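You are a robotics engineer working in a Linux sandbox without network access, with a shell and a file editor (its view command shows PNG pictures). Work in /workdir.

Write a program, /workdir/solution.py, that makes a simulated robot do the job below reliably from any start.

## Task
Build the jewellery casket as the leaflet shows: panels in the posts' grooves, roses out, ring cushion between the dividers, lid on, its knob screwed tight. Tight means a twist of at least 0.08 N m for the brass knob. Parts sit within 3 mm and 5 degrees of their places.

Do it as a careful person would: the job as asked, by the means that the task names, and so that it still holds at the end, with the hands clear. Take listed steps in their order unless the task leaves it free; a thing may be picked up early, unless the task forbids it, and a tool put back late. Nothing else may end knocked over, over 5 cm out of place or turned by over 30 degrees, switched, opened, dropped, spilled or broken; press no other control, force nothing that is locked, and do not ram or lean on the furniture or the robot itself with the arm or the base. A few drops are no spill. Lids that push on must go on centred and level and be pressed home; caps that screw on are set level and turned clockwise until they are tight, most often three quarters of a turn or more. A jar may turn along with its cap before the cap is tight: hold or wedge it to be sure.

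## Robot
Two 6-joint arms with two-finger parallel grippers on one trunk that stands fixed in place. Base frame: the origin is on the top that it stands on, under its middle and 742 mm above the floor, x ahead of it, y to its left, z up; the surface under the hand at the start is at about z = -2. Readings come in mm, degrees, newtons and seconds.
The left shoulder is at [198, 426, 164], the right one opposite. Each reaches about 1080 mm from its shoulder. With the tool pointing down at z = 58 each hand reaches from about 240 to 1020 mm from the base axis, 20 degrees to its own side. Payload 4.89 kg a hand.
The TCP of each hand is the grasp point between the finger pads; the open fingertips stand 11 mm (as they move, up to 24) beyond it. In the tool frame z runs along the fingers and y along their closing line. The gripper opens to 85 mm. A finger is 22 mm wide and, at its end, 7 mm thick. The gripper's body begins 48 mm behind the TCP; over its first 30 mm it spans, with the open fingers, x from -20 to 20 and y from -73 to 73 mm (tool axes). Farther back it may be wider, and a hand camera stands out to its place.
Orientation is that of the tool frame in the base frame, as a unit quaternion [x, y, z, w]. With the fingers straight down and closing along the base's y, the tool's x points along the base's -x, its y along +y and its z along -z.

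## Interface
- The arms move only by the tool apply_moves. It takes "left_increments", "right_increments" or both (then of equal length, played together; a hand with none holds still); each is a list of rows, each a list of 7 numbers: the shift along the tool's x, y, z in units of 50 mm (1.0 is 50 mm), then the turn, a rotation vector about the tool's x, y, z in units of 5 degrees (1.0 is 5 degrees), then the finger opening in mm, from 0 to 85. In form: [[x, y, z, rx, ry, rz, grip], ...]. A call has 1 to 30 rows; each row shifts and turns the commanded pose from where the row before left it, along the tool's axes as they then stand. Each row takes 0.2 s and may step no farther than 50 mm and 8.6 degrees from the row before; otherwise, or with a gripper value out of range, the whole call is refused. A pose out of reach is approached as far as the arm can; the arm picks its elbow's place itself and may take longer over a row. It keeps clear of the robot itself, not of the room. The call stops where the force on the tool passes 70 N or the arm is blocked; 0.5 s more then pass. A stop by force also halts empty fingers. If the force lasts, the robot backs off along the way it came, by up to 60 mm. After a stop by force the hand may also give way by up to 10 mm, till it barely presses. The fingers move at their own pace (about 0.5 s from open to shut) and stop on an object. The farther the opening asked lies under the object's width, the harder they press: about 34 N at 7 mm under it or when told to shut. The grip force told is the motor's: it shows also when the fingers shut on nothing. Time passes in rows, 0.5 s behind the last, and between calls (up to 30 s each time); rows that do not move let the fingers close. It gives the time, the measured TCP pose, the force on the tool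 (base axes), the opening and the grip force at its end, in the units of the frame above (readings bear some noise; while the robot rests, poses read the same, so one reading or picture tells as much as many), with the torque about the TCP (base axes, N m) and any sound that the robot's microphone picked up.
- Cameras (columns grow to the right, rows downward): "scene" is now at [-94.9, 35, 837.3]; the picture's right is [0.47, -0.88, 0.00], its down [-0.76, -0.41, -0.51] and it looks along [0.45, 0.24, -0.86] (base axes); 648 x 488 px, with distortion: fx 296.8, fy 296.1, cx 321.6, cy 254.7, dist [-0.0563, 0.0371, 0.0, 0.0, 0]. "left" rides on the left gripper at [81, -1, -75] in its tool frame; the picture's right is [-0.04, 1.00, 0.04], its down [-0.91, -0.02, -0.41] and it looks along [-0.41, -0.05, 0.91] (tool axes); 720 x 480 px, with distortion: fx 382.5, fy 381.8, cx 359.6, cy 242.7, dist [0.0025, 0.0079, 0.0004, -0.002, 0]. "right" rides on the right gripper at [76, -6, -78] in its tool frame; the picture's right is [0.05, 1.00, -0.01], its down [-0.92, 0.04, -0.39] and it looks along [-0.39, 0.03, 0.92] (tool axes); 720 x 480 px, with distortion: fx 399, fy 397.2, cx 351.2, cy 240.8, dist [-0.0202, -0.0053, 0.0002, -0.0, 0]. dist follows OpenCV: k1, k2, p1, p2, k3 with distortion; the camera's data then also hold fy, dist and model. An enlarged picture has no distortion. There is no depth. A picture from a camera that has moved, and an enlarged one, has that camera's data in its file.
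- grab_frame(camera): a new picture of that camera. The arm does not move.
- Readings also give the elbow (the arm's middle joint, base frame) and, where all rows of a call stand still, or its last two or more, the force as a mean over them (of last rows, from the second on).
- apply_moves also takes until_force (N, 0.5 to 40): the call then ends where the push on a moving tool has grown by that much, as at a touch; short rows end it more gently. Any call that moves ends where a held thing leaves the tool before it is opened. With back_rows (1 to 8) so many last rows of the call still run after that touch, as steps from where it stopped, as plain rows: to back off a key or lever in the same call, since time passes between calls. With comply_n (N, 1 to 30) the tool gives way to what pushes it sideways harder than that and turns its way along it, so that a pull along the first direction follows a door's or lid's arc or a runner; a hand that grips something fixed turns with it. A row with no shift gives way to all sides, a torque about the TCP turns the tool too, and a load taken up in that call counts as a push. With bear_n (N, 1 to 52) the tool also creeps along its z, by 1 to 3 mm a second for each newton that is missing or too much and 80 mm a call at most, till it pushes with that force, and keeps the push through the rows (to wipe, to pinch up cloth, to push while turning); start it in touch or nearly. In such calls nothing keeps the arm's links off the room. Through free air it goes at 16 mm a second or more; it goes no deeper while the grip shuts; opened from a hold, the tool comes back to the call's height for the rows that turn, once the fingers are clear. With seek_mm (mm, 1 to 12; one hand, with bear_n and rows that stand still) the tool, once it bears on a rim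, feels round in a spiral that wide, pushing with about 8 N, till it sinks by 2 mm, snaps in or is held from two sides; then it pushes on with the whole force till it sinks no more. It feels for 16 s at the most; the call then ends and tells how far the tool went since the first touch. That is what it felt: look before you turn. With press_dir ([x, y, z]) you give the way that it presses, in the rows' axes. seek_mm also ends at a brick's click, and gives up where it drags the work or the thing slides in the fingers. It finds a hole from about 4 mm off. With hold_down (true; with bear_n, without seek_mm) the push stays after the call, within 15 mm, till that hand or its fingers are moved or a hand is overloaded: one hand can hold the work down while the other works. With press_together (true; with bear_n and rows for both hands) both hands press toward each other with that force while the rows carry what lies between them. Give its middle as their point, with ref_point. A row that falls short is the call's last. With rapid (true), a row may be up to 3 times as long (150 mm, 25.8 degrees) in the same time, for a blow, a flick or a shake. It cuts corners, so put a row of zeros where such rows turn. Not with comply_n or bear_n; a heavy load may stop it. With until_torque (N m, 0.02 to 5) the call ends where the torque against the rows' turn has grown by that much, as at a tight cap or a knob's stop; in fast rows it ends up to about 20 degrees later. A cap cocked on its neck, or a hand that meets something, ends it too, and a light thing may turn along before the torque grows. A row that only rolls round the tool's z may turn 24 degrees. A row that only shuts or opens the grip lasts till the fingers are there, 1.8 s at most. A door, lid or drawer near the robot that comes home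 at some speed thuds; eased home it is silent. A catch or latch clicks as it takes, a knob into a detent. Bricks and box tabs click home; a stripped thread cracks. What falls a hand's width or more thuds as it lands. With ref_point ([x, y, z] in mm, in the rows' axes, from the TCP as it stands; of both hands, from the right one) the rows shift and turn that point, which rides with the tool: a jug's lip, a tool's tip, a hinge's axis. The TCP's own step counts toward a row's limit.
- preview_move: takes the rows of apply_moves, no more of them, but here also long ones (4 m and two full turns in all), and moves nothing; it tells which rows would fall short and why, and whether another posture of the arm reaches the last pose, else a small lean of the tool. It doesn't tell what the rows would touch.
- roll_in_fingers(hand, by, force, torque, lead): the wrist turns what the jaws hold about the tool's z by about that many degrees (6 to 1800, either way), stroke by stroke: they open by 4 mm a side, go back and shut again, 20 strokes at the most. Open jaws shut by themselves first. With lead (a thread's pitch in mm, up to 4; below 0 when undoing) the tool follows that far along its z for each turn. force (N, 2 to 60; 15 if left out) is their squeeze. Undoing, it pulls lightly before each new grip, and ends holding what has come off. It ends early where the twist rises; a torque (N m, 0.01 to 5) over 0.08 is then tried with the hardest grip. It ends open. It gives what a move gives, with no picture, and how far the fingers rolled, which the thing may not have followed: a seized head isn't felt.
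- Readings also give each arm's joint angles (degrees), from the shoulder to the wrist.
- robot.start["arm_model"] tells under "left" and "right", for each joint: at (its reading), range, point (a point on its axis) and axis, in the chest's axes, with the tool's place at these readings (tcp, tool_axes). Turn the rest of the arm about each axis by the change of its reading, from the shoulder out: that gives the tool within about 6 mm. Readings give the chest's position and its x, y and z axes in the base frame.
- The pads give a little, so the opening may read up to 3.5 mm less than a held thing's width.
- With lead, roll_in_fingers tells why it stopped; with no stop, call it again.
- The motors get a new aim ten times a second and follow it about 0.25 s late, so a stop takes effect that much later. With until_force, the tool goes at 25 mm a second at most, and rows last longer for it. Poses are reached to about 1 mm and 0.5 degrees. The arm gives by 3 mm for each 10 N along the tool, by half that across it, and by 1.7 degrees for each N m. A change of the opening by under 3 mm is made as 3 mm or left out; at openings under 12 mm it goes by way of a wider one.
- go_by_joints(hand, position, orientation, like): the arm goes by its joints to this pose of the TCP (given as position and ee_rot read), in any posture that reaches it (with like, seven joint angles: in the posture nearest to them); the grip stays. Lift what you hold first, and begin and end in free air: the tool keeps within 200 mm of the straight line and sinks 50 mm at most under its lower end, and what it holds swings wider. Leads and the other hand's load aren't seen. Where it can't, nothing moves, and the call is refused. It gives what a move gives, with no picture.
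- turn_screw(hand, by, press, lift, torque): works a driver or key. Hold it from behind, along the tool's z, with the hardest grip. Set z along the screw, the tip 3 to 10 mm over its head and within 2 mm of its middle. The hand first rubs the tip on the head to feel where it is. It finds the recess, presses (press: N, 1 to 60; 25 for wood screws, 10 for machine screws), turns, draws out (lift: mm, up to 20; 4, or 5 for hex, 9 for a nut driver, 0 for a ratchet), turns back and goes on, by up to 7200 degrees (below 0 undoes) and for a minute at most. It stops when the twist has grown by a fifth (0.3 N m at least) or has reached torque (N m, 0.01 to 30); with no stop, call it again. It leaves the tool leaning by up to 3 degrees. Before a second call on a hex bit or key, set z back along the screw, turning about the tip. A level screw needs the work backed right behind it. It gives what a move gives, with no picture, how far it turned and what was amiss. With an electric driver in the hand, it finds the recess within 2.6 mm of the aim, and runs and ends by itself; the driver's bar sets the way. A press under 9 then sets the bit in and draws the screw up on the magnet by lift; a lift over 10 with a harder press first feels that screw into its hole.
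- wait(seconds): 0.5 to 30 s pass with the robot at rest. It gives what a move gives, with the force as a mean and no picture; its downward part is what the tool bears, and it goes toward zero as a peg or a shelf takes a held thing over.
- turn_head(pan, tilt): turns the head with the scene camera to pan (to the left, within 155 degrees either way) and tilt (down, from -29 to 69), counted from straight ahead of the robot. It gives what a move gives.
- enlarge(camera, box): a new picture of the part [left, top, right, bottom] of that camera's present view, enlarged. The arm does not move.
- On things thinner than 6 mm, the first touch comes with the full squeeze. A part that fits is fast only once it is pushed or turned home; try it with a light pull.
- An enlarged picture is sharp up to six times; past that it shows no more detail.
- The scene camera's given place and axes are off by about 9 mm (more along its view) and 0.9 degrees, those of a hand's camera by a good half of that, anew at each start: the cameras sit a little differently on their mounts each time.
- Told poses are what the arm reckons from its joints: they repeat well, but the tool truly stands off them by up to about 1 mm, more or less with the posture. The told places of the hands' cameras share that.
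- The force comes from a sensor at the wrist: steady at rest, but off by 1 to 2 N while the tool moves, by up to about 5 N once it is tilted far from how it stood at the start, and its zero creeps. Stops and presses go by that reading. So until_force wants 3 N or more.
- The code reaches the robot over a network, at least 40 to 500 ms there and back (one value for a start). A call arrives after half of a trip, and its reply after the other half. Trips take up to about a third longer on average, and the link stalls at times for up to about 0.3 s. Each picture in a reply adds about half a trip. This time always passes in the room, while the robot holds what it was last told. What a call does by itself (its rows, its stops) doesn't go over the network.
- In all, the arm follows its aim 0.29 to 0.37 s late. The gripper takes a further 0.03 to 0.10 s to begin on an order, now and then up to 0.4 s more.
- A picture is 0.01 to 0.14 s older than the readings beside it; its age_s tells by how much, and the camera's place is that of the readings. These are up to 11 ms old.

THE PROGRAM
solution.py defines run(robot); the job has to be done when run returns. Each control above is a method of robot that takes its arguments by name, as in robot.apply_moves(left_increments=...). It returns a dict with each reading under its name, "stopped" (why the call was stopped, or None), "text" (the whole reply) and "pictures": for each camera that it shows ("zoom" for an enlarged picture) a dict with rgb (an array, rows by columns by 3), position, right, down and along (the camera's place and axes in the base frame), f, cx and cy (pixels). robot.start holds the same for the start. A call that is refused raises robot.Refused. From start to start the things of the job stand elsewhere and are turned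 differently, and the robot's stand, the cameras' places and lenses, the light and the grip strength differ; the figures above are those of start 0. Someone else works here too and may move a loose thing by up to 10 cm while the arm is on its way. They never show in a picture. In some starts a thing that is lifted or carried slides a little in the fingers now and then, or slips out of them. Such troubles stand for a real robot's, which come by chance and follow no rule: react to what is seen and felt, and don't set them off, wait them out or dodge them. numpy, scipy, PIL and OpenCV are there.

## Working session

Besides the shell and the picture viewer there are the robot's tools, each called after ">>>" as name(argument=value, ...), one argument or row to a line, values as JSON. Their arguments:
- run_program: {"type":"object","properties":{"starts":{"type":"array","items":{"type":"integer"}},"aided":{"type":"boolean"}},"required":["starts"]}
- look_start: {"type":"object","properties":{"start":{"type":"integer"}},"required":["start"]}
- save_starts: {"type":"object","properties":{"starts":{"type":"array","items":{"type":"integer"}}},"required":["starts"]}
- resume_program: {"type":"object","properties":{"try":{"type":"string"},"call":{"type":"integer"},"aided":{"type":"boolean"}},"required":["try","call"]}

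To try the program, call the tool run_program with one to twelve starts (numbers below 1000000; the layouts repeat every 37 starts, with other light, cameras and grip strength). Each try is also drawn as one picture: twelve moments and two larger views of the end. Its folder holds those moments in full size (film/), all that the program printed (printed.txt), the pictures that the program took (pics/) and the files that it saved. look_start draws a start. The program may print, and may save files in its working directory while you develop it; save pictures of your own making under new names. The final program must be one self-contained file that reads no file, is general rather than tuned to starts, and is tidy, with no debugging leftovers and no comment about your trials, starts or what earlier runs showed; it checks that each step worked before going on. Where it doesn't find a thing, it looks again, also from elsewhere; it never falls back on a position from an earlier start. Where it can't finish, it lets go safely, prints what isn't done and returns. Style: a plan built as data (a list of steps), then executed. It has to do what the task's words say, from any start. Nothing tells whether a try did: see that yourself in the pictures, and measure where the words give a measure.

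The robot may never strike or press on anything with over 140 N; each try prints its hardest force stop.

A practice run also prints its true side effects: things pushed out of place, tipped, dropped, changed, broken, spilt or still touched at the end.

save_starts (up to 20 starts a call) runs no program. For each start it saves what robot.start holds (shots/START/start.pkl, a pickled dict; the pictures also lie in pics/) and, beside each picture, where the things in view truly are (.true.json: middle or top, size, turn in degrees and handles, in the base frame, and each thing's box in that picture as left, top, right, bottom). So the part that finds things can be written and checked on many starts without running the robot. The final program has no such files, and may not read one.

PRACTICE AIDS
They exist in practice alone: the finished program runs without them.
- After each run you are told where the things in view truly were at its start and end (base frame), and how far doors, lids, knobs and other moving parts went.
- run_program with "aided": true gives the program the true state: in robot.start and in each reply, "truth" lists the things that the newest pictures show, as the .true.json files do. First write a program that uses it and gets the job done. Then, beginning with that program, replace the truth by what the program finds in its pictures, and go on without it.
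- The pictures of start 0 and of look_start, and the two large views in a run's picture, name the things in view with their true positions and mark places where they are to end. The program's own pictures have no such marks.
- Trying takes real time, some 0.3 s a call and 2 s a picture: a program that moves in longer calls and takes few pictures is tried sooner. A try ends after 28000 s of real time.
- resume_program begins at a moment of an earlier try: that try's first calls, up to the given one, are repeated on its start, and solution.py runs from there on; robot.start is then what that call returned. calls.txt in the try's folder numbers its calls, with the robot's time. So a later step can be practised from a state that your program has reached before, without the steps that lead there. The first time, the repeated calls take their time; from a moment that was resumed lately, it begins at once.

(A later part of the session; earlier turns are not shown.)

```bash
cd /workdir && ls && wc -l src/* && md5sum solution.py solution_033_final.py.txt && diff -ru src_v10 src | head -400
```

```text
dev
pics
runs
shots
solution.py
solution_027_final.py.txt
solution_033_final.py.txt
src
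src_v1
src_v10
src_v2
src_v3
src_v4
src_v5
src_v6
src_v7
src_v8
src_v9
start0
tools
view
   166 src/10_geometry.py
   238 src/20_kit.py
   208 src/30_vision.py
   223 src/40_finding.py
   122 src/45_fallen.py
   216 src/50_arm.py
   569 src/60_bench.py
   594 src/70_builder.py
  2336 total
4ebc8aebb717d882914fcb9200e26099  solution.py
82027cbb061d66d52a9eea6bfc6aa876  solution_033_final.py.txt
diff -ru src_v10/60_bench.py src/60_bench.py
--- src_v10/60_bench.py	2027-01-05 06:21:03.957621853 +0000
+++ src/60_bench.py	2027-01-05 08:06:41.088195489 +0000
@@ -108,6 +108,24 @@
                 yield Grasp(pose, width, width + spare, pitch, cost + (how.spares[0] - spare) / 8)
 
 
+def pinches_of(part):
+    """Grasps from above across a fallen part's outline, however its faces are turned."""
+    skin = np.vstack([box.skin(3) for box in part.boxes()])
+    for yaw in heading(part.pose[:3, part.size.argmax()]) + np.arange(0, 360, 90):
+        level = pointing_down(part.middle, yaw)
+        points = carry(inverse(level), skin)
+        for slide in np.linspace(-1, 1, 7) * np.ptp(points[:, 0]) / 3:
+            _, across, down = points[np.abs(points[:, 0] - slide) < 9].T
+            sides, width = (across.min(), across.max()), np.ptp(across)
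+            contact = max(down[np.abs(across - side) < 1.5].min() for side in sides)
+            for bite, pitch, spare in itertools.product((9, 6, 3), both_ways(15, 30), (14, 7)):
+                pad = inverse(part.pose) @ level @ shift(slide, np.mean(sides), contact + bite - PAD)
+                pose = pad @ turn(Y, pitch) @ shift(z=PAD - tip_reach(width))
+                cost = abs(pitch) / 15 + abs(slide) / 10 + (9 - bite) / 2 + (14 - spare) / 8
+                if width + spare < WIDE_OPEN:
+                    yield Grasp(pose, width, width + spare, pitch, cost)
+
+
 @dataclass(eq=False)
 class Seat:
     """A place in the casket: the poses that are right for it, in the plinth's frame, and its part."""
@@ -385,9 +403,9 @@
         for part in [self.plinth] + self.placed():
             part.pose = trued(change @ part.pose)
 
-    def overhang(self, point):
+    def overhang(self, point, margin=0.0):
         """How far a point lies beyond the board's rim, where unknown things may stand."""
-        return max(0, (np.abs(carry(inverse(self.middle), point)[:2]) - self.half).max())
+        return max(0, (np.abs(carry(inverse(self.middle), point)[:2]) - self.half).max() + margin)
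 
     def awkwardness(self, arm, tool, opening, obstacles):
         """The cost of bringing the hand down to this pose; infinite if it cannot be done."""
@@ -402,11 +420,11 @@
         return ((6 - room) ** 2 / 6 + cramped / 40 + (self.overhang(camera) + self.overhang(carry(tool, -150 * Z))) / 25
                 + abs(arm.roll(tool)) / 300 + angle_between(tool[:3, 2], -Z) ** 2 / 1500)
 
-    def picks(self, arm, part, others=()):
+    def picks(self, arm, part, others=(), ways=grasps_of):
         """The better grasps by which the part can be taken from where it is, the best first."""
         obstacles = self.boxes(part) + self.surroundings + list(others)
         grasps, least, doubtful = [], np.inf, False
-        for grasp in sorted(grasps_of(part), key=lambda grasp: grasp.cost):
+        for grasp in sorted(ways(part), key=lambda grasp: grasp.cost):
             if grasp.cost > least + (6 if part.fallen else 2.5):
                 break
             tool = part.pose @ grasp.pose
@@ -496,6 +514,51 @@
                         return move
         return direct
 
+    def way_out(self, arm, part):
+        """The move that takes a fallen part as it lies to where there is more room round it, or None."""
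+        things = self.boxes(part)
+        rest = shift(*-part.middle[:2], HOVER - part.hull().corners()[:, 2].min()) @ part.pose
+        moves = list(self.moves_aside(arm, part, self.picks(arm, part, ways=pinches_of), rest))
+        for move in moves:
+            laid = part.at(move.goal)
+            move.cost += crowding(laid, things) + self.overhang(laid.middle, 70) / 15
+        return best_of(arm, moves)
+
+    def slides(self, part):
+        """The level shifts by which the part can slide to more room, the best first."""
+        things, skin, corners = self.boxes(part), part.hull().skin(6), part.hull().corners()
+        snug, crowded = min(clearance(skin, things), 0) - 0.7, crowding(part, things)
+        gains = {}
+        for yaw in range(0, 360, 15):
+            for slide in np.outer(range(5, 125, 5), turn(Z, self.front + yaw)[:3, 0]):
+                if clearance(skin + slide, things) < snug:
+                    break
+                if not any(map(self.overhang, corners + slide)):
+                    there = part.at(shift(*slide) @ part.pose)
+                    gains[tuple(slide)] = crowded - crowding(there, things) - length(slide) / 150
+        return sorted((slide for slide in gains if gains[slide] > 0), key=gains.get, reverse=True)
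+
+    def way_to_draw(self, arm, part):
+        """The pose of the shut fingers on a fallen part and the shift that draws it into the open, or None."""
+        obstacles = self.boxes(part) + self.surroundings
+        top = part.middle + Z / np.max(2 * np.abs(part.pose[2, :3]) / part.size)
+        tools = [pointing_down(top, self.front + yaw) @ turn(Y, pitch) @ shift(z=-tip_reach(0))
+                 for yaw in ALL_ROUND for pitch in both_ways(15, 30)]
+        costs = [self.awkwardness(arm, tool, 0, obstacles) for tool in tools]
+        tools = [tools[index] for index in np.argsort(costs) if costs[index] < np.inf]
+        for slide, tool in itertools.product(self.slides(part), tools):
+            path = line(tool, shift(*slide) @ tool, 10.0)[::-1]
+            free = all(self.awkwardness(arm, pose, 0, obstacles) < np.inf for pose in path)
+            if free and arm.can_reach(tool) and arm.can_reach(path[0]):
+                return tool, slide
+        return None
+
+
+def crowding(part, boxes):
+    """The cost of the lack of room round and over a part."""
+    points = np.vstack([part.hull().skin(20) + height * Z for height in (5, 40)])
+    return ramp(np.min([box.distance(points) for box in boxes], 0), 60, 0).mean() * 12
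+
 
 def best_of(arm, moves):
     """The cheapest of the moves that the arm can make, or None."""
diff -ru src_v10/70_builder.py src/70_builder.py
--- src_v10/70_builder.py	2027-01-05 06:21:03.957522663 +0000
+++ src/70_builder.py	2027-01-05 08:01:36.968936376 +0000
@@ -269,6 +269,23 @@
         self.park_right_arm()
         return True
 
+    def draw(self, part):
+        """Draws a part into the open under the shut fingertips; tells whether there is a way to."""
+        arm = self.arm
+        if not (way := self.bench.way_to_draw(arm, part)):
+            return False
+        tool, slide = way
+        log("DRAW", part.kind, P(part.pose), np.array(slide), P(tool))  #DEV
+        arm.grip(0)
+        self.travel(raised(tool, 40))
+        if arm.feel(raised(tool, 14), 3.0, 2.5) or not arm.feel(raised(tool, -3), 3.0, 0.7):
+            raise Trouble(f"the fingers did not come down on the {part.kind}")
+        pressed = raised(arm.pose, -1.0)
+        arm.follow([pressed] + line(pressed, shift(*slide) @ pressed, 3.0), until_force=9.0)
+        log("drawn", (arm.pose - pressed)[:3, 3], arm.force)  #DEV
+        arm.rise(45, 8.0)
+        return True
+
     def rescue(self, part):
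         """Stands a fallen part up, or lays it out for that; tells whether there is a way to."""
         arm, bench = self.arm, self.bench
@@ -285,12 +302,18 @@
             self.put_aside(move)
         return bool(move)
 
+    def dislodge(self, part):
+        """Gets a fallen part out of a place where it cannot be stood up; tells whether there is a way to."""
+        if move := self.bench.way_out(self.arm, part):
+            self.put_aside(move)
+        return bool(move) or self.draw(part)
+
     def stand_up(self):
         """Stands up the parts that lie or lean, the uppermost first, as far as there is room to."""
         bench = self.bench
         for _ in bench.seats:
             fallen = sorted((part for part in bench.loose if part.fallen), key=lambda part: -part.middle[2])
-            if not (part := next(filter(self.rescue, fallen), None)):
+            if not (part := next(itertools.chain(filter(self.rescue, fallen), filter(self.dislodge, fallen)), None)):
                 return
             bench.forget(part)
             self.survey()
```

```bash
cd /workdir && cp solution_033_final.py.txt solution.py && ls runs | tail -20 && grep -v "grooves\|recheck\|standing\|reseat\|roses\|track" runs/037_start233/log.txt | cut -c1-220 | tail -80
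```

```text
033_start251
033_start252
033_start253
033_start254
033_start255
034_start247
035_start247
036_start247
037_start233
037_start234
037_start237
037_start238
037_start240
037_start241
037_start242
037_start245
037_start249
037_start252
037_start254
037_start255
[884 1179] preview (339.3 316.6 74.1 yaw -137.2 tilt 180.0) right hand would fall short: row 5, 6, 7, 8, 9, 10, 11, 12, 13, 14 (row 5: joint 3 at its end (1 is at the shoulder); short by 13.0 mm and 0.0 degrees; another 
[885 1179] preview (339.3 316.6 74.1 yaw -137.2 tilt 180.0) right hand would fall short: row 4, 5, 6, 7, 8, 9, 10, 11, 12, 13 (row 4: joint 3 at its end (1 is at the shoulder); short by 9.0 mm and 0.0 degrees; another po
[886 1179] preview (339.3 316.6 74.1 yaw -137.2 tilt 180.0) right hand would fall short: row 5, 6, 7, 8, 9, 10, 11, 12, 13, 14 (row 5: joint 3 at its end (1 is at the shoulder); short by 24.0 mm and 0.0 degrees; another 
[890 1204] feel 181.6 of 410.6 True 3.0 [ 0.3 -0.4  0.2] [-0.09  0.03  0.01] [1.5  1.85 0.   0.  ]
[891 1205] opened 12.9 [ 0.3 -0.6  0. ]
[894 1212] ==== PLAN 3 find the parts
[939 1251] ==== STEP 19 survey
[939 1251] plinth match 0.709
[939 1251] fallen [('short panel', 0.78, [422, 97, 5], 102)]
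[939 1251] survey ['lid', 'cushion', 'short panel', 'divider', 'divider', 'knob', 'short panel']
[939 1251] ==== STEP 20 rescue short panel
[939 1251] ==== STEP 21 short panel
[943 1251] MOVE short panel (470.7 514.0 5.5 yaw -178.3 tilt 0.2) pitch 0 cost 2.2 (368.7 213.0 22.3 yaw 132.8 tilt 0.1) True
[952 1292] measure post 0.94 0.92 [-0.17 -0.36  0.01  0.07  0.07  0.08] (335.8 248.1 10.3 yaw -47.7 tilt 0.1)
[952 1292] measure post 0.96 0.96 [-1.01  0.31  0.   -0.01  0.    1.32] (401.0 177.2 10.2 yaw 43.0 tilt 0.0)
[952 1292] fitting -0.039 0.501 -0.134 [-0.01 -0.07 -0.05 -0.03  0.4   0.6   0.6   0.4 ]
[960 1300] measure short panel 0.89 0.81 [ 0.36 -0.16  0.35 -0.02 -0.07  0.21] (470.4 514.1 5.6 yaw -178.1 tilt 0.1)
[960 1300] measure short panel 0.91 0.91 [ 0.06  0.17  0.    0.03 -0.   -0.07] (470.3 513.9 5.6 yaw -178.2 tilt 0.1)
[962 1303] settle 1 0.48 [ 0.25 -0.22 -0.3  -0.21 -0.28  0.11]
[963 1306] feel 32.6 of 32.3 False 4.0 [0.  0.6 0.5] [-0.07  0.01 -0.04] [-0.16  0.16  0.19  0.11]
[964 1308] gripped 3.7 [0.2 1.  1.1]
[965 1311] feel -16.7 of -16.0 False 5.0 [ 0.2  0.2 -0.6] [-0.02 -0.02 -0.02] [-0.2   0.19 -0.   -0.  ]
[969 1324] feel 15.5 of 19.5 True 3.0 [-0.1  0.8  0.7] [-0.07  0.09 -0.02] [ 0.62 -0.84 -0.03 -0.09]
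[969 1324] gauge 0.536
[972 1326] measure short panel 0.93 0.93 [ 0.3   0.04  0.   -0.01 -0.    0.01] (371.9 216.1 79.9 yaw 132.7 tilt 0.0)
[972 1326] hold [-0.14  0.04 -0.3   0.01 -0.19 -0.01]
[975 1330] settle 3 1.07 [-0.37  0.07  0.48 -0.15 -0.13  0.05]
[976 1336] feel 10.4 of 10.2 False 2.5 [0.4 1.1 0.4] [-0.14  0.07 -0.02] [ 1.28  0.21 -0.06  0.07]
[976 1336] PECK [0. 0. 0.] False [-1.32 -0.03 -8.36] [-1.18  0.07 -3.45]
[977 1339] feel 7.9 of 8.0 False 3.0 [0.7 0.9 0.1] [-0.17  0.02 -0.02] [-1.1   0.07  0.49  0.01]
[978 1343] feel 28.2 of 28.3 False 3.0 [0.1 0.3 0.1] [-0.03  0.04 -0.03] [ 0.73 -0.15 -0.06 -0.09]
[979 1345] feel 4.4 of 8.1 True 5.0 [0.2 0.7 0.6] [-0.06  0.09 -0.03] [ 0.68  0.07 -0.18  0.01]
[979 1345] home? left -0.28 3.7
[980 1347] opened 12.9 [0.2 0.7 0.5]
[989 1354] measure short panel 0.93 0.92 [-0.53  0.27 -0.54  0.01  0.16 -0.11] (368.5 212.1 21.7 yaw 132.5 tilt 0.1)
[989 1354] INSPECT short panel [-0.72  0.73 -0.46 -0.01  0.13 -0.35]
[989 1354] ==== STEP 22 short panel
[989 1354] TROUBLE no short panel stands ready 
[991 1356] ==== PLAN 3 find the parts
[1036 1396] ==== STEP 23 survey
[1036 1396] plinth match 0.607
[1036 1396] survey ['lid', 'cushion', 'divider', 'divider', 'knob', 'short panel']
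[1036 1396] ==== STEP 24 rescue short panel
[1036 1396] ==== STEP 25 short panel
[1036 1396] TROUBLE no short panel stands ready 
[1038 1407] ==== PLAN 3 find the parts
[1083 1443] ==== STEP 26 survey
[1083 1443] plinth match 0.567
[1083 1443] survey ['lid', 'cushion', 'divider', 'divider', 'knob', 'short panel']
[1083 1443] ==== STEP 27 rescue short panel
[1083 1443] ==== STEP 28 short panel
[1083 1443] TROUBLE no short panel stands ready 
[1085 1455] ==== PLAN 3 find the parts
[1130 1492] ==== STEP 29 survey
[1130 1492] plinth match 0.601
[1130 1492] survey ['lid', 'cushion', 'divider', 'divider', 'knob', 'short panel']
[1130 1492] ==== STEP 30 rescue short panel
[1130 1492] ==== STEP 31 short panel
[1130 1492] TROUBLE no short panel stands ready 
[1132 1503] ==== PLAN 3 find the parts
[1177 1540] ==== STEP 32 survey
[1177 1540] plinth match 0.604
[1177 1540] survey ['lid', 'cushion', 'divider', 'divider', 'knob', 'short panel']
[1177 1540] ==== STEP 33 rescue short panel
[1177 1540] ==== STEP 34 short panel
[1177 1540] TROUBLE no short panel stands ready 
[1179 1552] ==== PLAN 3 find the parts
[1224 1589] ==== STEP 35 survey
[1224 1589] plinth match 0.567
[1224 1589] survey ['lid', 'cushion', 'divider', 'divider', 'knob', 'short panel']
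[1224 1589] ==== STEP 36 rescue short panel
[1224 1589] ==== STEP 37 short panel
[1224 1589] TROUBLE no short panel stands ready 
[1226 1600] ==== PLAN 3 find the parts
[1271 1637] ==== STEP 38 survey
[1271 1637] plinth match 0.602
[1271 1637] survey ['lid', 'cushion', 'divider', 'divider', 'knob', 'short panel']
[1271 1637] ==== STEP 39 rescue short panel
[1271 1637] ==== STEP 40 short panel
[1271 1637] TROUBLE no short panel stands ready 
```

```bash
cd /workdir && sed -n 1,330p src/70_builder.py
```

```text
# ---------------------------------------------------------------------------- the work

OVERVIEWS = ((30, 30, 135), (30, 30, 180), (0, -80, 100), (130, 130, 135), (150, -100, 160))
CALIBRATION_VIEWS = (    # yaw, pitch and roll of the tool, distance, and the aim point on the lid
    (0, 0, 0, 290, 0, 0), (0, 12, 0, 300, -115, 0), (0, 12, 0, 300, 90, -50), (0, 0, 0, 190, 0, 0),
    (0, 24, 0, 230, 0, 0), (0, -15, 0, 240, 0, 0), (0, 10, 22, 235, 0, 0), (0, 10, -22, 235, 0, 0),
    (-60, 0, 0, 225, 0, 0), (-120, 0, 0, 250, 0, 0), (60, 0, 0, 225, 0, 0), (120, 0, 0, 250, 0, 0))
SURVEY_VIEWS = (    # places over the board from which the camera looks straight down
    [(220, y) for y in (60, -40, -130)] + [(80, y) for y in (-130, -40, 60)]
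    + [(-80, y) for y in (60, -40, -150)] + [(-225, y) for y in range(-160, 91, 50)])
PECKS = 14
TIGHT, PITCH = 0.14, 0.8    # the knob's torque in N m, and its thread
STROKE, SPELLS = 260, 18    # the knob is turned in spells of so many degrees
MEETING = np.array([480.0, 0.0, 300.0])    # where one hand passes a part to the other
SLIDE = 8.0    # how far a part may have slid out of the fingers unseen


class Builder:
    """Does the plan's steps with the left arm; the right one only helps to stand up fallen parts."""

    def __init__(self, robot):
        self.robot = robot
        self.left, self.right = Arm(robot, "left"), Arm(robot, "right")
        self.arm = self.left    # the arm at work
        self.troubles = 0
        self.bench = None
        self.held = None    # the part in the fingers
        self.hold = None    # its pose in the tool's frame
        self.grasp = None   # how it was taken
        self.origin = None  # where it was taken from

    # -- moving about

    def way_to(self, goal):
        """A path up, across and down to the goal, as low as is safe; None if there is none."""
        arm, bench = self.arm, self.bench
        points = hand_points(round(max(arm.opening, arm.asked)))
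        if self.held:
            skin = self.held.at(self.hold).hull().skin(8)
            points = np.vstack([points, skin, skin + SLIDE * Z])
        obstacles = []
        if bench:
            obstacles = [part.hull() for part in bench.parts(self.held)] + bench.fittings + bench.surroundings
        step, twist = (20.0, 4.0) if self.held else (40.0, 8.0)
        for height in max(arm.aim[2, 3], goal[2, 3]) + np.arange(0, 200, 15):
            start, end = (raised(pose, height - pose[2, 3]) for pose in (arm.aim, goal))
            if all(clearance(carry(pose, points), obstacles) > 9 for pose in [start] + arm.arc(start, end, 14.0, 7.0)):
                path = line(arm.aim, start, step) + arm.arc(start, end, step, twist) + line(end, goal, step)
                if arm.can_follow(path):
                    return path
        return None

    def travel(self, goal):
        if not (path := self.way_to(goal)):
            raise Trouble("the hand finds no free way")
        self.arm.fly(path)

    def look_at(self, point, yaw, distance, pitch=0.0, roll=0.0):
        """A picture of the point from about this side and distance."""
        arm = self.arm
        tool = pointing_down((0, 0, 0), yaw) @ turn(Y, pitch) @ turn(X, roll)
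        outward = unit(np.cross(Z, point - arm.shoulder))
        obstacles = self.bench.boxes() + self.bench.surroundings if self.bench else []
        for farther, lean, swing in itertools.product((0, 50, 100), (0, 10, 20), (0, 25, -25)):
            leaning = turn(outward, lean) @ turn(Z, swing) @ tool
            pose = shift(*point - carry(leaning @ arm.lens.mount, Z * (distance + farther))) @ leaning
            free = arm.reaches(pose) and clearance(carry(pose, hand_points(round(arm.asked))), obstacles) > 12
            if free and (path := self.way_to(pose)):
                arm.fly(path)
                return arm.look()
        raise Trouble("the camera cannot be brought there")

    def close_up(self, view, part):
        return self.arm.zoom(view, part.hull().grown(3.0).corners())

    # -- getting to know the bench

    def park_right_arm(self):
        self.arm = self.left
        self.right.park()

    def find_bench(self):
        """Finds the work board and the plinth on it, unless they are known."""
        if self.bench:
            return
        board, lid = self.overview()
        self.bench = Bench(board, lid.shape.scale)
        self.bench.loose = [lid]
        try:
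            lid = self.calibrate_camera(lid)
            board = self.locate_plinth(raised(board, (lid.pose - board)[2, 3] - LID_REST + 2), lid.shape.scale)
        finally:
            self.bench = None
        self.bench = Bench(board, lid.shape.scale)

    def overview(self):
        """Roughly, the plinth's pose and the lid, seen from high above where the head faces."""
        arm, head = self.arm, self.robot.start["pictures"]["scene"]
        gaze = np.array(head["position"]) - np.multiply(head["along"], head["position"][2] / head["along"][2])
        arm.asked, scale = 0.0, 0.97
        for x, y, yaw in np.roll(OVERVIEWS, -self.troubles, 0):
            middle = find_board(self.look_at(gaze + (x, y, 0), yaw, 560, pitch=24))
            if middle is None:
                continue
            if carry(inverse(middle), arm.shoulder)[1] > 0:
                middle = middle @ turn(Z, 180)
            views = [self.look_at(carry(middle, (x, 130, 0)), heading(-middle[:3, 1]), 480, 24) for x in (0, 120)]
            plinth = find_plinth(Chart(middle, (380, 330), 2.0), views, scale)
            if plinth is None:
                continue
            known = Part("plinth", shape_of("plinth", scale), plinth).boxes()
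            lid = find_lid(Chart(raised(plinth, LID_REST), (820, 480), 3.0), views, scale, known)
            if lid is not None:
                log("board", P(plinth), P(lid))  #DEV
                return plinth, Part("lid", shape_of("lid", scale), lid)
        raise Trouble("the plinth and the lid are not to be seen")

    def calibrate_camera(self, lid):
        """Finds the camera's true place on the hand from the lid's inlay; gives the lid in its true size."""
        board, sightings = self.bench.board, []
        for yaw, pitch, roll, distance, x, y in CALIBRATION_VIEWS:
            view = self.look_at(lid.top + board[:3, :2] @ (x, y), self.bench.front + yaw, distance, pitch, roll)
            if sighting := sight_inlay(lid, view):
                sightings.append(sighting)
        if len(sightings) < len(CALIBRATION_VIEWS) - 2 - self.troubles:
            raise Trouble("the lid's inlay was lost from view")
        correction, pose, scale, skew, errors = calibrate(self.arm, lid, sightings)
        log("calibration", six_of(correction), P(pose), scale, skew, errors)  #DEV
        if errors.mean() > 0.6 + self.troubles / 5:
            raise Trouble("the pictures of the lid do not agree")
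        self.arm.lens.correction = correction
        self.arm.skew += skew
        return Part("lid", shape_of("lid", scale), pose)

    def locate_plinth(self, near, scale):
        views = [self.look_at(carry(near, DECK * Z), self.bench.front + yaw, 250, 10) for yaw in (70, 0, -70)]
        plinth = Part("plinth", shape_of("plinth", scale), find_plinth(Chart(near, (340, 300)), views, scale))
        if plinth.pose is None:
            raise Trouble("the plinth was lost from view")
        fits = [fit_edges(plinth.at(raised(plinth.pose, z)), views, (), (4, 4, 6, 0.02, 0.02, 3), (3.0, 1.5, 0.8, 0.4))
                for z in (-3, 0, 3)]
        fit = max(fits)
        log("plinth", P(fit.pose), [round(f.score, 2) for f in fits], fit.worst, fit.pose[2, 3] - near[2, 3])  #DEV
        if fit.score < 0.4:
            raise Trouble("the plinth cannot be measured")
        return fit.pose

    def survey(self):
        """Looks the whole board over: first for the parts where they were, then for the missing ones."""
        bench, self.arm.asked = self.bench, 0.0
        aside = (0, 20, -20)[self.troubles % 3]
        views = [self.look_at(carry(bench.board, (x + aside, y + aside, 0)), bench.front, 280, 24)
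                 for x, y in SURVEY_VIEWS]
        checkpoint(self, "survey", views)  #DEV
        bench.update(views)
        log("survey", [part.kind for part in bench.loose])  #DEV

    def measure(self, part, views, slack, windows=(2.5, 1.2, 0.6, 0.3), least=0.35):
        """The part's pose by these views."""
        fit = fit_edges(part, views, self.bench.boxes(part), slack, windows)
        log("measure", part.kind, "%.2f %.2f" % (fit.score, fit.worst), six_of(inverse(part.pose) @ fit.pose), P(fit.pose))  #DEV
        if fit.worst < least and fit.score < least + 0.3:
            raise Trouble(f"the {part.kind} is not where it was thought to be")
        return fit.pose

    # -- taking and leaving

    def reach_for(self, part, tool):
        if self.arm.feel(tool, 4.0, 2.5) and apart(self.arm.pose, tool)[0] > 2:
            raise Trouble(f"the fingers met something on their way to the {part.kind}")

    def pick(self, part, grasp):
        arm = self.arm
        arm.asked, self.grasp = max(60.0, grasp.opening), grasp
        tool = part.pose @ grasp.pose
        yaw = heading(tool[:3, 0]) + (90 if arm.roll(tool) > 0 else -90)
        views = [self.close_up(self.look_at(part.middle, yaw, 200), part)]
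        self.travel(backed(tool, 60))
        views.append(self.close_up(arm.look(), part))
        standing = part.tilt < 1.5 and abs(part.pose[2, 3] - self.bench.board[2, 3]) < 2
        if standing:
            part.pose = frame([*part.pose[:2, 3], self.bench.board[2, 3]], Z, part.pose[:3, 0])
        slack = (4, 4, 0.1, 0.1, 0.1, 8) if standing else ANY_WAY
        part.pose = self.measure(part, views, slack, least=0.1)
        if not part.fallen and self.bench.set_facing(part, views):
            raise Trouble(f"the {part.kind} faces another way than it seemed to")
        part.pose = self.measure(part, views[1:], np.minimum(slack, 0.4), (0.8, 0.4, 0.3))
        tool = part.pose @ grasp.pose
        arm.asked = grasp.opening
        self.bench.missed.append(tool)
        arm.glide(backed(tool, 40), 10.0)
        arm.settle(backed(tool, 32), lambda pose: length((pose - backed(tool, 32))[:2, 3]) / 0.7)
        self.reach_for(part, tool)
        self.bench.missed.pop()
        if not arm.clasp(grasp.width):
            raise Trouble(f"the fingers did not close on the {part.kind}")
        squared = six_of(inverse(arm.pose) @ tool) * (1, 0, 1, 0, 1, 0)
        self.origin = part.pose
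        self.held, self.hold = part, motion(squared) @ inverse(grasp.pose)
        if arm.feel(raised(arm.pose, 16), 5.0, 1.5):
            self.work_loose()

    def work_loose(self):
        """Frees the held part from a holder in which it is wedged, by rocking it under a light pull."""
        arm, part = self.arm, self.held
        askew = wrapped(4 * heading((inverse(self.bench.board) @ part.pose)[:3, 0])) / 4
        if part.kind == "post" and not part.fallen and abs(askew) < 15:
            arm.twist(part.middle, -askew, 0.25)
            if not arm.feel(raised(arm.pose, 16), 5.0, 1.5):
                return
        rocking = [self.hold @ turn((1.5, 2.0, 0), side) @ inverse(self.hold) for side in (1, 1, 0, -1, -1, 0)]
        for _ in range(16):
            pull = raised(arm.pose, 2.8)
            arm.follow([pull @ rock for rock in 2 * rocking] + [pull] * 2)
            log("rocked", (arm.pose @ self.hold - self.origin)[:3, 3], arm.force)  #DEV
            if not arm.feel(raised(arm.pose, 16), 5.0, 1.5):
                raise Trouble(f"the {part.kind} was wedged and has to be gripped anew")
        self.let_go()
        raise Trouble(f"the {part.kind} is stuck")

    def check_hold(self, slack, windows):
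        """Measures how the part lies in the fingers."""
        part, view = self.held, self.arm.look()
        part.pose = trued(view.tool @ self.hold)
        views = [view if part.kind == "lid" else self.close_up(view, part)]
        part.pose = self.measure(part, views, slack, windows, 0.5 if part.kind in BOARDS + ("post",) else 0.2)
        self.hold = trued(inverse(view.tool) @ part.pose)
        log("hold", six_of(self.hold @ self.grasp.pose))  #DEV

    def set_down(self, goal):
        arm, tool = self.arm, goal @ inverse(self.hold)
        self.travel(raised(tool, 25))
        if not arm.feel(raised(tool, 10), 4.0, 2.5) and not arm.feel(raised(tool, -8), 3.5, 0.7):
            raise Trouble(f"nothing bears the {self.held.kind}")
        self.held.pose = goal
        self.let_go()

    def put_aside(self, move):
        """Puts a part on a free spot of the board, where it can be gripped anew."""
        log("ASIDE", move.part.kind, P(move.part.pose), "pitch", move.grasp.pitch, "cost %.1f" % move.cost, P(move.goal))  #DEV
        self.pick(move.part, move.grasp)
        self.set_down(move.goal)

    def hand_over(self, part, grasp):
        """Holds a part that lay flat upright in the air, where the right hand takes it from above
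        and stands it on the board. Tells whether there is a way to do so with this grasp."""
        giver, taker, bench = self.left, self.right, self.bench
        outward = heading(MEETING - giver.shoulder) - heading(grasp.pose[:3, 2])
        shown = part.at(shift(*MEETING) @ turn(Z, outward))
        hand = [box.grown(1.0).moved(shown.pose @ grasp.pose) for box in HAND_BOXES + finger_boxes(grasp.opening)]
        move = best_of(taker, bench.moves_aside(taker, shown, bench.picks(taker, shown, hand)))
        if not move or not giver.reaches(shown.pose @ grasp.pose):
            return False
        log("HAND OVER", part.kind, P(part.pose), six_of(grasp.pose), six_of(move.grasp.pose), P(move.goal))  #DEV
        self.pick(part, grasp)
        self.travel(shown.pose @ inverse(self.hold))
        tool, taker.asked = shown.pose @ move.grasp.pose, move.grasp.opening
        taker.fly(taker.arc(taker.aim, raised(tool, 100), 40.0, 8.0))
        taker.glide(raised(tool, 35), 10.0)
        if taker.feel(tool, 4.0, 2.5) or not taker.clasp(move.grasp.width):
            taker.grip(move.grasp.opening)
            taker.park()
            raise Trouble(f"the right hand did not get the {part.kind}")
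        giver.grip(grasp.opening)
        self.arm, self.grasp, self.hold, self.origin = taker, move.grasp, inverse(move.grasp.pose), move.goal
        giver.glide(giver.aim @ shift(z=-60), 10.0)
        giver.park()
        self.set_down(move.goal)
        self.park_right_arm()
        return True

    def draw(self, part):
        """Draws a part into the open under the shut fingertips; tells whether there is a way to."""
        arm = self.arm
        if not (way := self.bench.way_to_draw(arm, part)):
            return False
        tool, slide = way
        log("DRAW", part.kind, P(part.pose), np.array(slide), P(tool))  #DEV
        arm.grip(0)
        self.travel(raised(tool, 40))
        if arm.feel(raised(tool, 14), 3.0, 2.5) or not arm.feel(raised(tool, -3), 3.0, 0.7):
            raise Trouble(f"the fingers did not come down on the {part.kind}")
        pressed = raised(arm.pose, -1.0)
        arm.follow([pressed] + line(pressed, shift(*slide) @ pressed, 3.0), until_force=9.0)
        log("drawn", (arm.pose - pressed)[:3, 3], arm.force)  #DEV
        arm.rise(45, 8.0)
        return True

    def rescue(self, part):
        """Stands a fallen part up, or lays it out for that; tells whether there is a way to."""
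        arm, bench = self.arm, self.bench
        checkpoint(self, "rescue " + part.kind)  #DEV
        if part.kind in ("post", "knob"):
            move = bench.way_up(arm, part)
        else:
            grasps = bench.picks(arm, part)
            move = best_of(arm, bench.moves_aside(arm, part, grasps))
            if grasps and not move:
                arm.park()
                return any(self.hand_over(part, grasp) for grasp in grasps[:8] if arm.can_reach(part.pose @ grasp.pose))
        if move:
            self.put_aside(move)
        return bool(move)

    def dislodge(self, part):
        """Gets a fallen part out of a place where it cannot be stood up; tells whether there is a way to."""
        if move := self.bench.way_out(self.arm, part):
            self.put_aside(move)
        return bool(move) or self.draw(part)

    def stand_up(self):
        """Stands up the parts that lie or lean, the uppermost first, as far as there is room to."""
        bench = self.bench
        for _ in bench.seats:
            fallen = sorted((part for part in bench.loose if part.fallen), key=lambda part: -part.middle[2])
            if not (part := next(itertools.chain(filter(self.rescue, fallen), filter(self.dislodge, fallen)), None)):
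                return
            bench.forget(part)
            self.survey()

    def let_go(self):
        arm = self.arm
        arm.grip(max(self.grasp.width + 9, arm.opening))
        log("opened", arm.opening, arm.force)  #DEV
        self.held = self.grasp = None
        arm.rise(45, 8.0)

    # -- putting in

    def sight_seat(self, move):
```

```bash
cd /workdir && sed -n 330,600p src/70_builder.py
```

```text
    def sight_seat(self, move):
        """Measures the seat's guides with the hand turned as it will be with the part."""
        arm, bench, part = self.arm, self.bench, move.part
        guides = list(dict.fromkeys(guide for _, _, guide, _ in bench.contacts(move)))
        views = {guide: [] for guide in guides}
        tool = raised(move.goal @ move.grasp.pose, 110 if part.kind == "lid" else JOINTS[part.kind].above)
        arm.asked = WIDE_OPEN
        for back in (0, 70):
            self.travel(shift(*-back * unit(tool[:2, 0])) @ tool)
            view = arm.look()
            for guide in guides:
                if guide is bench.plinth:
                    views[guide] += [view, self.close_up(view, part.at(move.goal))]
                elif len(outline(guide, view, bench.boxes(guide))[0]) > 25:
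                    views[guide].append(self.close_up(view, guide) if guide.kind == "post" else view)
        if bench.plinth in guides:
            bench.move_casket(self.measure(bench.plinth, views.pop(bench.plinth), LEVEL, (1.5, 0.8, 0.4), 0.25))
        for guide in filter(views.get, views):
            guide.pose = self.measure(guide, views[guide], SEATED, (1.5, 0.8, 0.4, 0.3), 0.25)
        move.goal = bench.fitting_pose(move)

    def aim_part(self, pose):
        """Brings the held part to rest closely over the spot of this pose."""
        part = self.held
        corners = np.c_[SQUARE * part.size[:2] / 2, np.zeros(4)]
        tolerance = np.maximum(0.55 * np.array(JOINTS[part.kind].play), 0.25)

        def miss(tool):
            return np.abs((carry(inverse(pose) @ tool @ self.hold, corners) - corners)[:, :2] / tolerance).max()

        self.arm.settle(pose @ inverse(self.hold), miss)

    def gauge(self, pose):
        """Stands the held part on the flat at this pose, to feel how far it has slid in the fingers."""
        arm, tool = self.arm, pose @ inverse(self.hold)
        arm.glide(raised(tool, 15), 5.0)
        if not arm.feel(raised(tool, -4), 3.0, 0.7):
            raise Trouble(f"nothing bears the {self.held.kind}")
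        slid = (arm.pose - tool)[2, 3] + 0.5
        log("gauge", slid)  #DEV
        if slid > 1.2 or self.held.kind == "knob":
            self.hold = inverse(tool) @ raised(pose, -slid)
        arm.rise(12, 6.0)

    def enter(self, goal):
        """Pecks at the seat's mouth till the part's foot is in; gives the goal as it was felt."""
        arm, part = self.arm, self.held
        joint, span = JOINTS[part.kind], part.size[0]
        entry = joint.entry * self.bench.scale
        ends = {"long panel": (1, -1), "short panel": (1, -1), "divider": (1,)}.get(part.kind, (0,))
        corners, mouth = np.outer(ends, X) * span / 2, Mouth(joint.play, len(ends))
        for _ in range(PECKS):
            along, first, last = mouth.best()
            felt = goal @ shift(along, (first + last) / 2) @ turn(Z, np.degrees((first - last) / span))
            tipped = raised(felt, entry) @ turn(Y, np.degrees(joint.lead / span))
            self.aim_part(raised(tipped, joint.lead / 2 + 2.5))
            unloaded = arm.force[2]
            deep = raised(tipped, ends[-1] * joint.lead / 2 - 3.2) @ inverse(self.hold)
            stopped = arm.feel(deep, joint.touch, 0.4)
            if not stopped and arm.force[2] - unloaded > 1.8 and joint.lead:
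                raise Trouble(f"the {part.kind} has turned in the fingers")
            feet = carry(inverse(raised(goal, entry)) @ arm.pose @ self.hold, corners) - corners
            log("PECK", np.array([along, first, last]), stopped, *feet)  #DEV
            for foot, (x, y, z) in enumerate(feet, 1):
                entered = z < (-1.6 if part.kind == "knob" else -2.0) or not stopped
                mouth.learn(foot, x, y, entered)
                if not entered:
                    break
            else:
                return felt
            arm.feel(raised(tipped, joint.lead / 2 + 2.5) @ inverse(self.hold), 10.0, 2.5)
        raise Trouble(f"the {part.kind} does not find its seat")

    def sink(self, pose, step):
        """Lowers the held part to this pose, past slight catches."""
        for force in (3.0, 3.5, 4.5, 6.0):
            if not self.arm.feel(pose @ inverse(self.hold), force, step):
                return
        raise Trouble(f"the {self.held.kind} jams on its way down")

    def insert(self, move):
        arm, part = self.arm, move.part
        joint = JOINTS[part.kind]
        entry = joint.entry * self.bench.scale
        self.travel(raised(move.goal @ inverse(self.hold), joint.above))
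        if part.kind in ("cushion", "lid"):
            self.check_hold((1, 1, 3, 0.4, 0.4, 0.5), (4.0, 2.0, 1.0, 0.5, 0.3))
        if joint.above > entry + 30:
            self.aim_part(raised(move.goal, joint.above))
            self.sink(raised(move.goal, entry + 15), 1.5)
        if part.kind not in ("cushion", "lid"):
            self.gauge(raised(move.goal, entry) @ shift(y=-4.5))
            slack = (1.5, 0.3, 0.05, 0.03, 0.05, 0.03) if part.kind in BOARDS else (1, 1, 0.1, 0.4, 0.4, 0.5)
            self.check_hold(slack, (1.5, 0.8, 0.4, 0.3))
        goal = part.pose = self.enter(move.goal)
        if part.kind == "knob":
            return
        if part.kind == "cushion":
            return self.sink(raised(goal, 9.5), 1.2)
        if part.kind in PANELS:
            self.sink(raised(goal, entry - 14), 1.0)
        if entry > 10:
            self.sink(raised(goal, 4), 2.0)
        for force in (5.0, 7.0, 9.0):
            arm.feel(raised(goal, -4) @ inverse(self.hold), force, 0.8)
            left = (arm.pose @ self.hold - goal)[2, 3]
            log("home? left %.2f" % left, arm.opening)  #DEV
            if left < 2.0:
                return
        if left > min(entry / 2, SLIDE):
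            raise Trouble(f"the {part.kind} does not go home")

    def press_home(self, part, force):
        """Presses on the middle of the part with the shut fingers."""
        arm = self.arm
        arm.grip(0)
        tool = frame(part.top + Z * tip_reach(0), -Z, arm.pose[:3, 0])
        home = self.bench.place_in(self.bench.seat_under(part), part.pose)
        self.travel(raised(tool, 35))
        arm.glide(raised(tool, 16), 10.0)
        arm.feel(raised(tool, (home - part.pose)[2, 3] - 3), force, 1.0)
        part.pose = raised(part.pose, (arm.pose - tool)[2, 3])
        log("pressed, left %.2f" % (arm.pose - tool)[2, 3])  #DEV
        arm.rise(45, 8.0)

    def look_over(self, part):
        """Measures the part from both sides where it has been left."""
        self.arm.asked = WIDE_OPEN
        yaw = heading(self.arm.pose[:3, 0])
        if part.kind in BOARDS:
            yaw += wrapped(2 * (heading(part.pose[:3, 0]) - yaw)) / 2
        views, close_ups = [], []
        for roll in (20, -20):
            views.append(self.look_at(part.middle, yaw, 210, 5, roll))
            close_ups.append(self.close_up(views[-1], part))
        lean = 0.2 if part.kind in PANELS else 2    # a panel whose top is in both grooves cannot lean
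        part.pose = self.measure(part, close_ups, (3, 3, 1, lean, 1, 4), least=0.3)
        self.bench.set_facing(part, close_ups)
        if part.kind not in ("lid", "knob"):
            self.bench.track(views, [self.bench.plinth.pose], (2.0, 1.0, 0.5))

    def install(self, kind):
        """Fills all the seats of this kind."""
        arm, bench = self.arm, self.bench
        while bench.free_seats(kind):
            checkpoint(self, kind)  #DEV
            parts = [part for part in bench.loose if part.kind == kind and not part.fallen]
            if not parts:
                raise Trouble(f"no {kind} stands ready")
            if part := next(filter(bench.seat_under, parts), None):
                self.travel(raised(arm.neutral(part.top, -Z), 70))
                self.look_over(part)
                if not bench.book(part) and bench.seat_under(part):
                    self.press_home(part, 8.0)
                    self.look_over(part)
                if bench.book(part):
                    continue
            move = bench.plan(arm, [part] if part else parts)
            log("MOVE", kind, P(move.part.pose), "pitch", move.grasp.pitch, "cost %.1f" % move.cost, P(move.goal), bool(move.seat))  #DEV
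            if not move.seat:
                self.put_aside(move)
                continue
            self.sight_seat(move)
            self.pick(move.part, move.grasp)
            self.insert(move)
            if kind == "knob":
                move.part.pose, self.held = arm.pose @ self.hold, None
                arm.screw(STROKE, TIGHT, PITCH)
            self.let_go()
            if kind == "cushion":
                self.press_home(move.part, 4.0)
            self.look_over(move.part)
            if not bench.book(move.part):
                raise Trouble(f"the {kind} does not sit right")

    def tighten(self):
        """Screws the knob down, a few strokes at a time, and proves the torque by a slow last turn."""
        arm, (lid, knob) = self.arm, self.bench.placed("lid", "knob")
        self.grasp = next(grasps_of(knob))
        tool = arm.neutral(carry(knob.pose, self.grasp.pose[:3, 3]), -Z)
        gap = knob.pose[2, 3] - lid.top[2]
        arm.asked = self.grasp.opening
        self.travel(raised(tool, 45))
        self.reach_for(knob, tool)
        for spell in range(1, SPELLS):
            if arm.screw(STROKE, TIGHT, PITCH):
                break
            arm.glide(raised(tool, -min(spell * PITCH * STROKE / 360, gap)))
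        tight = arm.clasp(self.grasp.width) and arm.twist(arm.pose[:3, 3], -40, TIGHT)
        self.let_go()
        knob.pose = raised(knob.pose, -gap)
        self.look_over(knob)
        log("knob gap", gap, knob.pose[2, 3] - lid.top[2])  #DEV
        if not tight or knob.pose[2, 3] > lid.top[2] + 2:
            raise Trouble("the knob does not come tight")

    def free_hand(self):
        """Puts down what the hand still holds, and lifts the hand clear."""
        arm, bench, part = self.arm, self.bench, self.held
        if part and arm.clasp(self.grasp.width):
            try:
                caught = arm.feel(raised(arm.pose, JOINTS[part.kind].above), 6.0, 2.5)
                part.pose = arm.pose @ self.hold
                if not caught:
                    move = best_of(arm, bench.moves_aside(arm, part, [self.grasp]))
                    self.set_down(move.goal if move else self.origin)
            except Trouble:
                arm.feel(raised(arm.pose, bench.board[2, 3] - arm.pose[2, 3]), 3.0, 2.0)
        if self.grasp:
            self.let_go()

    def withdraw(self):
        self.travel(self.arm.neutral(self.bench.middle[:3, 3] + 300 * Z, -Z))

    def has_filled(self, kind=None):
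        return bool(kind and self.bench and not self.bench.free_seats(kind))

    def give_up(self):
        for action in (self.free_hand, self.withdraw) if self.bench else ():
            try:
                action()
            except (Trouble, ValueError, self.robot.Refused) as trouble:
                print(f"letting go: {trouble}")


PLAN = [
    ("free the hand", Builder.free_hand),
    ("park the right arm", Builder.park_right_arm),
    ("find the work board", Builder.find_bench),
    ("find the parts", Builder.survey),
    ("stand up what lies", Builder.stand_up),
    ("stand the posts in the plinth", Builder.install, "post"),
    ("slide the long panels into the grooves, roses out", Builder.install, "long panel"),
    ("slide the short panels into the grooves, roses out", Builder.install, "short panel"),
    ("stand the dividers in the lining", Builder.install, "divider"),
    ("lay the ring cushion between the dividers", Builder.install, "cushion"),
    ("put the lid on", Builder.install, "lid"),
    ("start the knob on its stud", Builder.install, "knob"),
    ("screw the knob tight", Builder.tighten),
    ("take the hand clear", Builder.withdraw),
]
TRIES = 8


def run(robot):
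    """Goes through the plan; after a trouble it begins anew, and what is done is passed over."""
    robot = Recorder(robot)  #DEV
    builder, tries, number = Builder(robot), [0] * len(PLAN), 0
    while number < len(PLAN):
        name, action, *arguments = PLAN[number]
        if skipped(builder, number, name): number += 1; continue  #DEV
        try:
            action(builder, *arguments)
            number += 1
        except (Trouble, ValueError, robot.Refused) as trouble:
            log("TROUBLE", trouble, _tb.format_exc() if isinstance(trouble, ValueError) else "")  #DEV
            print(f"{name}: {trouble}")
            builder.troubles += 1
            tries[number] += 1
            if tries[number] == TRIES:
                builder.give_up()
                print("Not done:", "; ".join(step[0] for step in PLAN[number:-1] if not builder.has_filled(*step[2:])))
                return
            number = 0
    print("The casket is built.")
```

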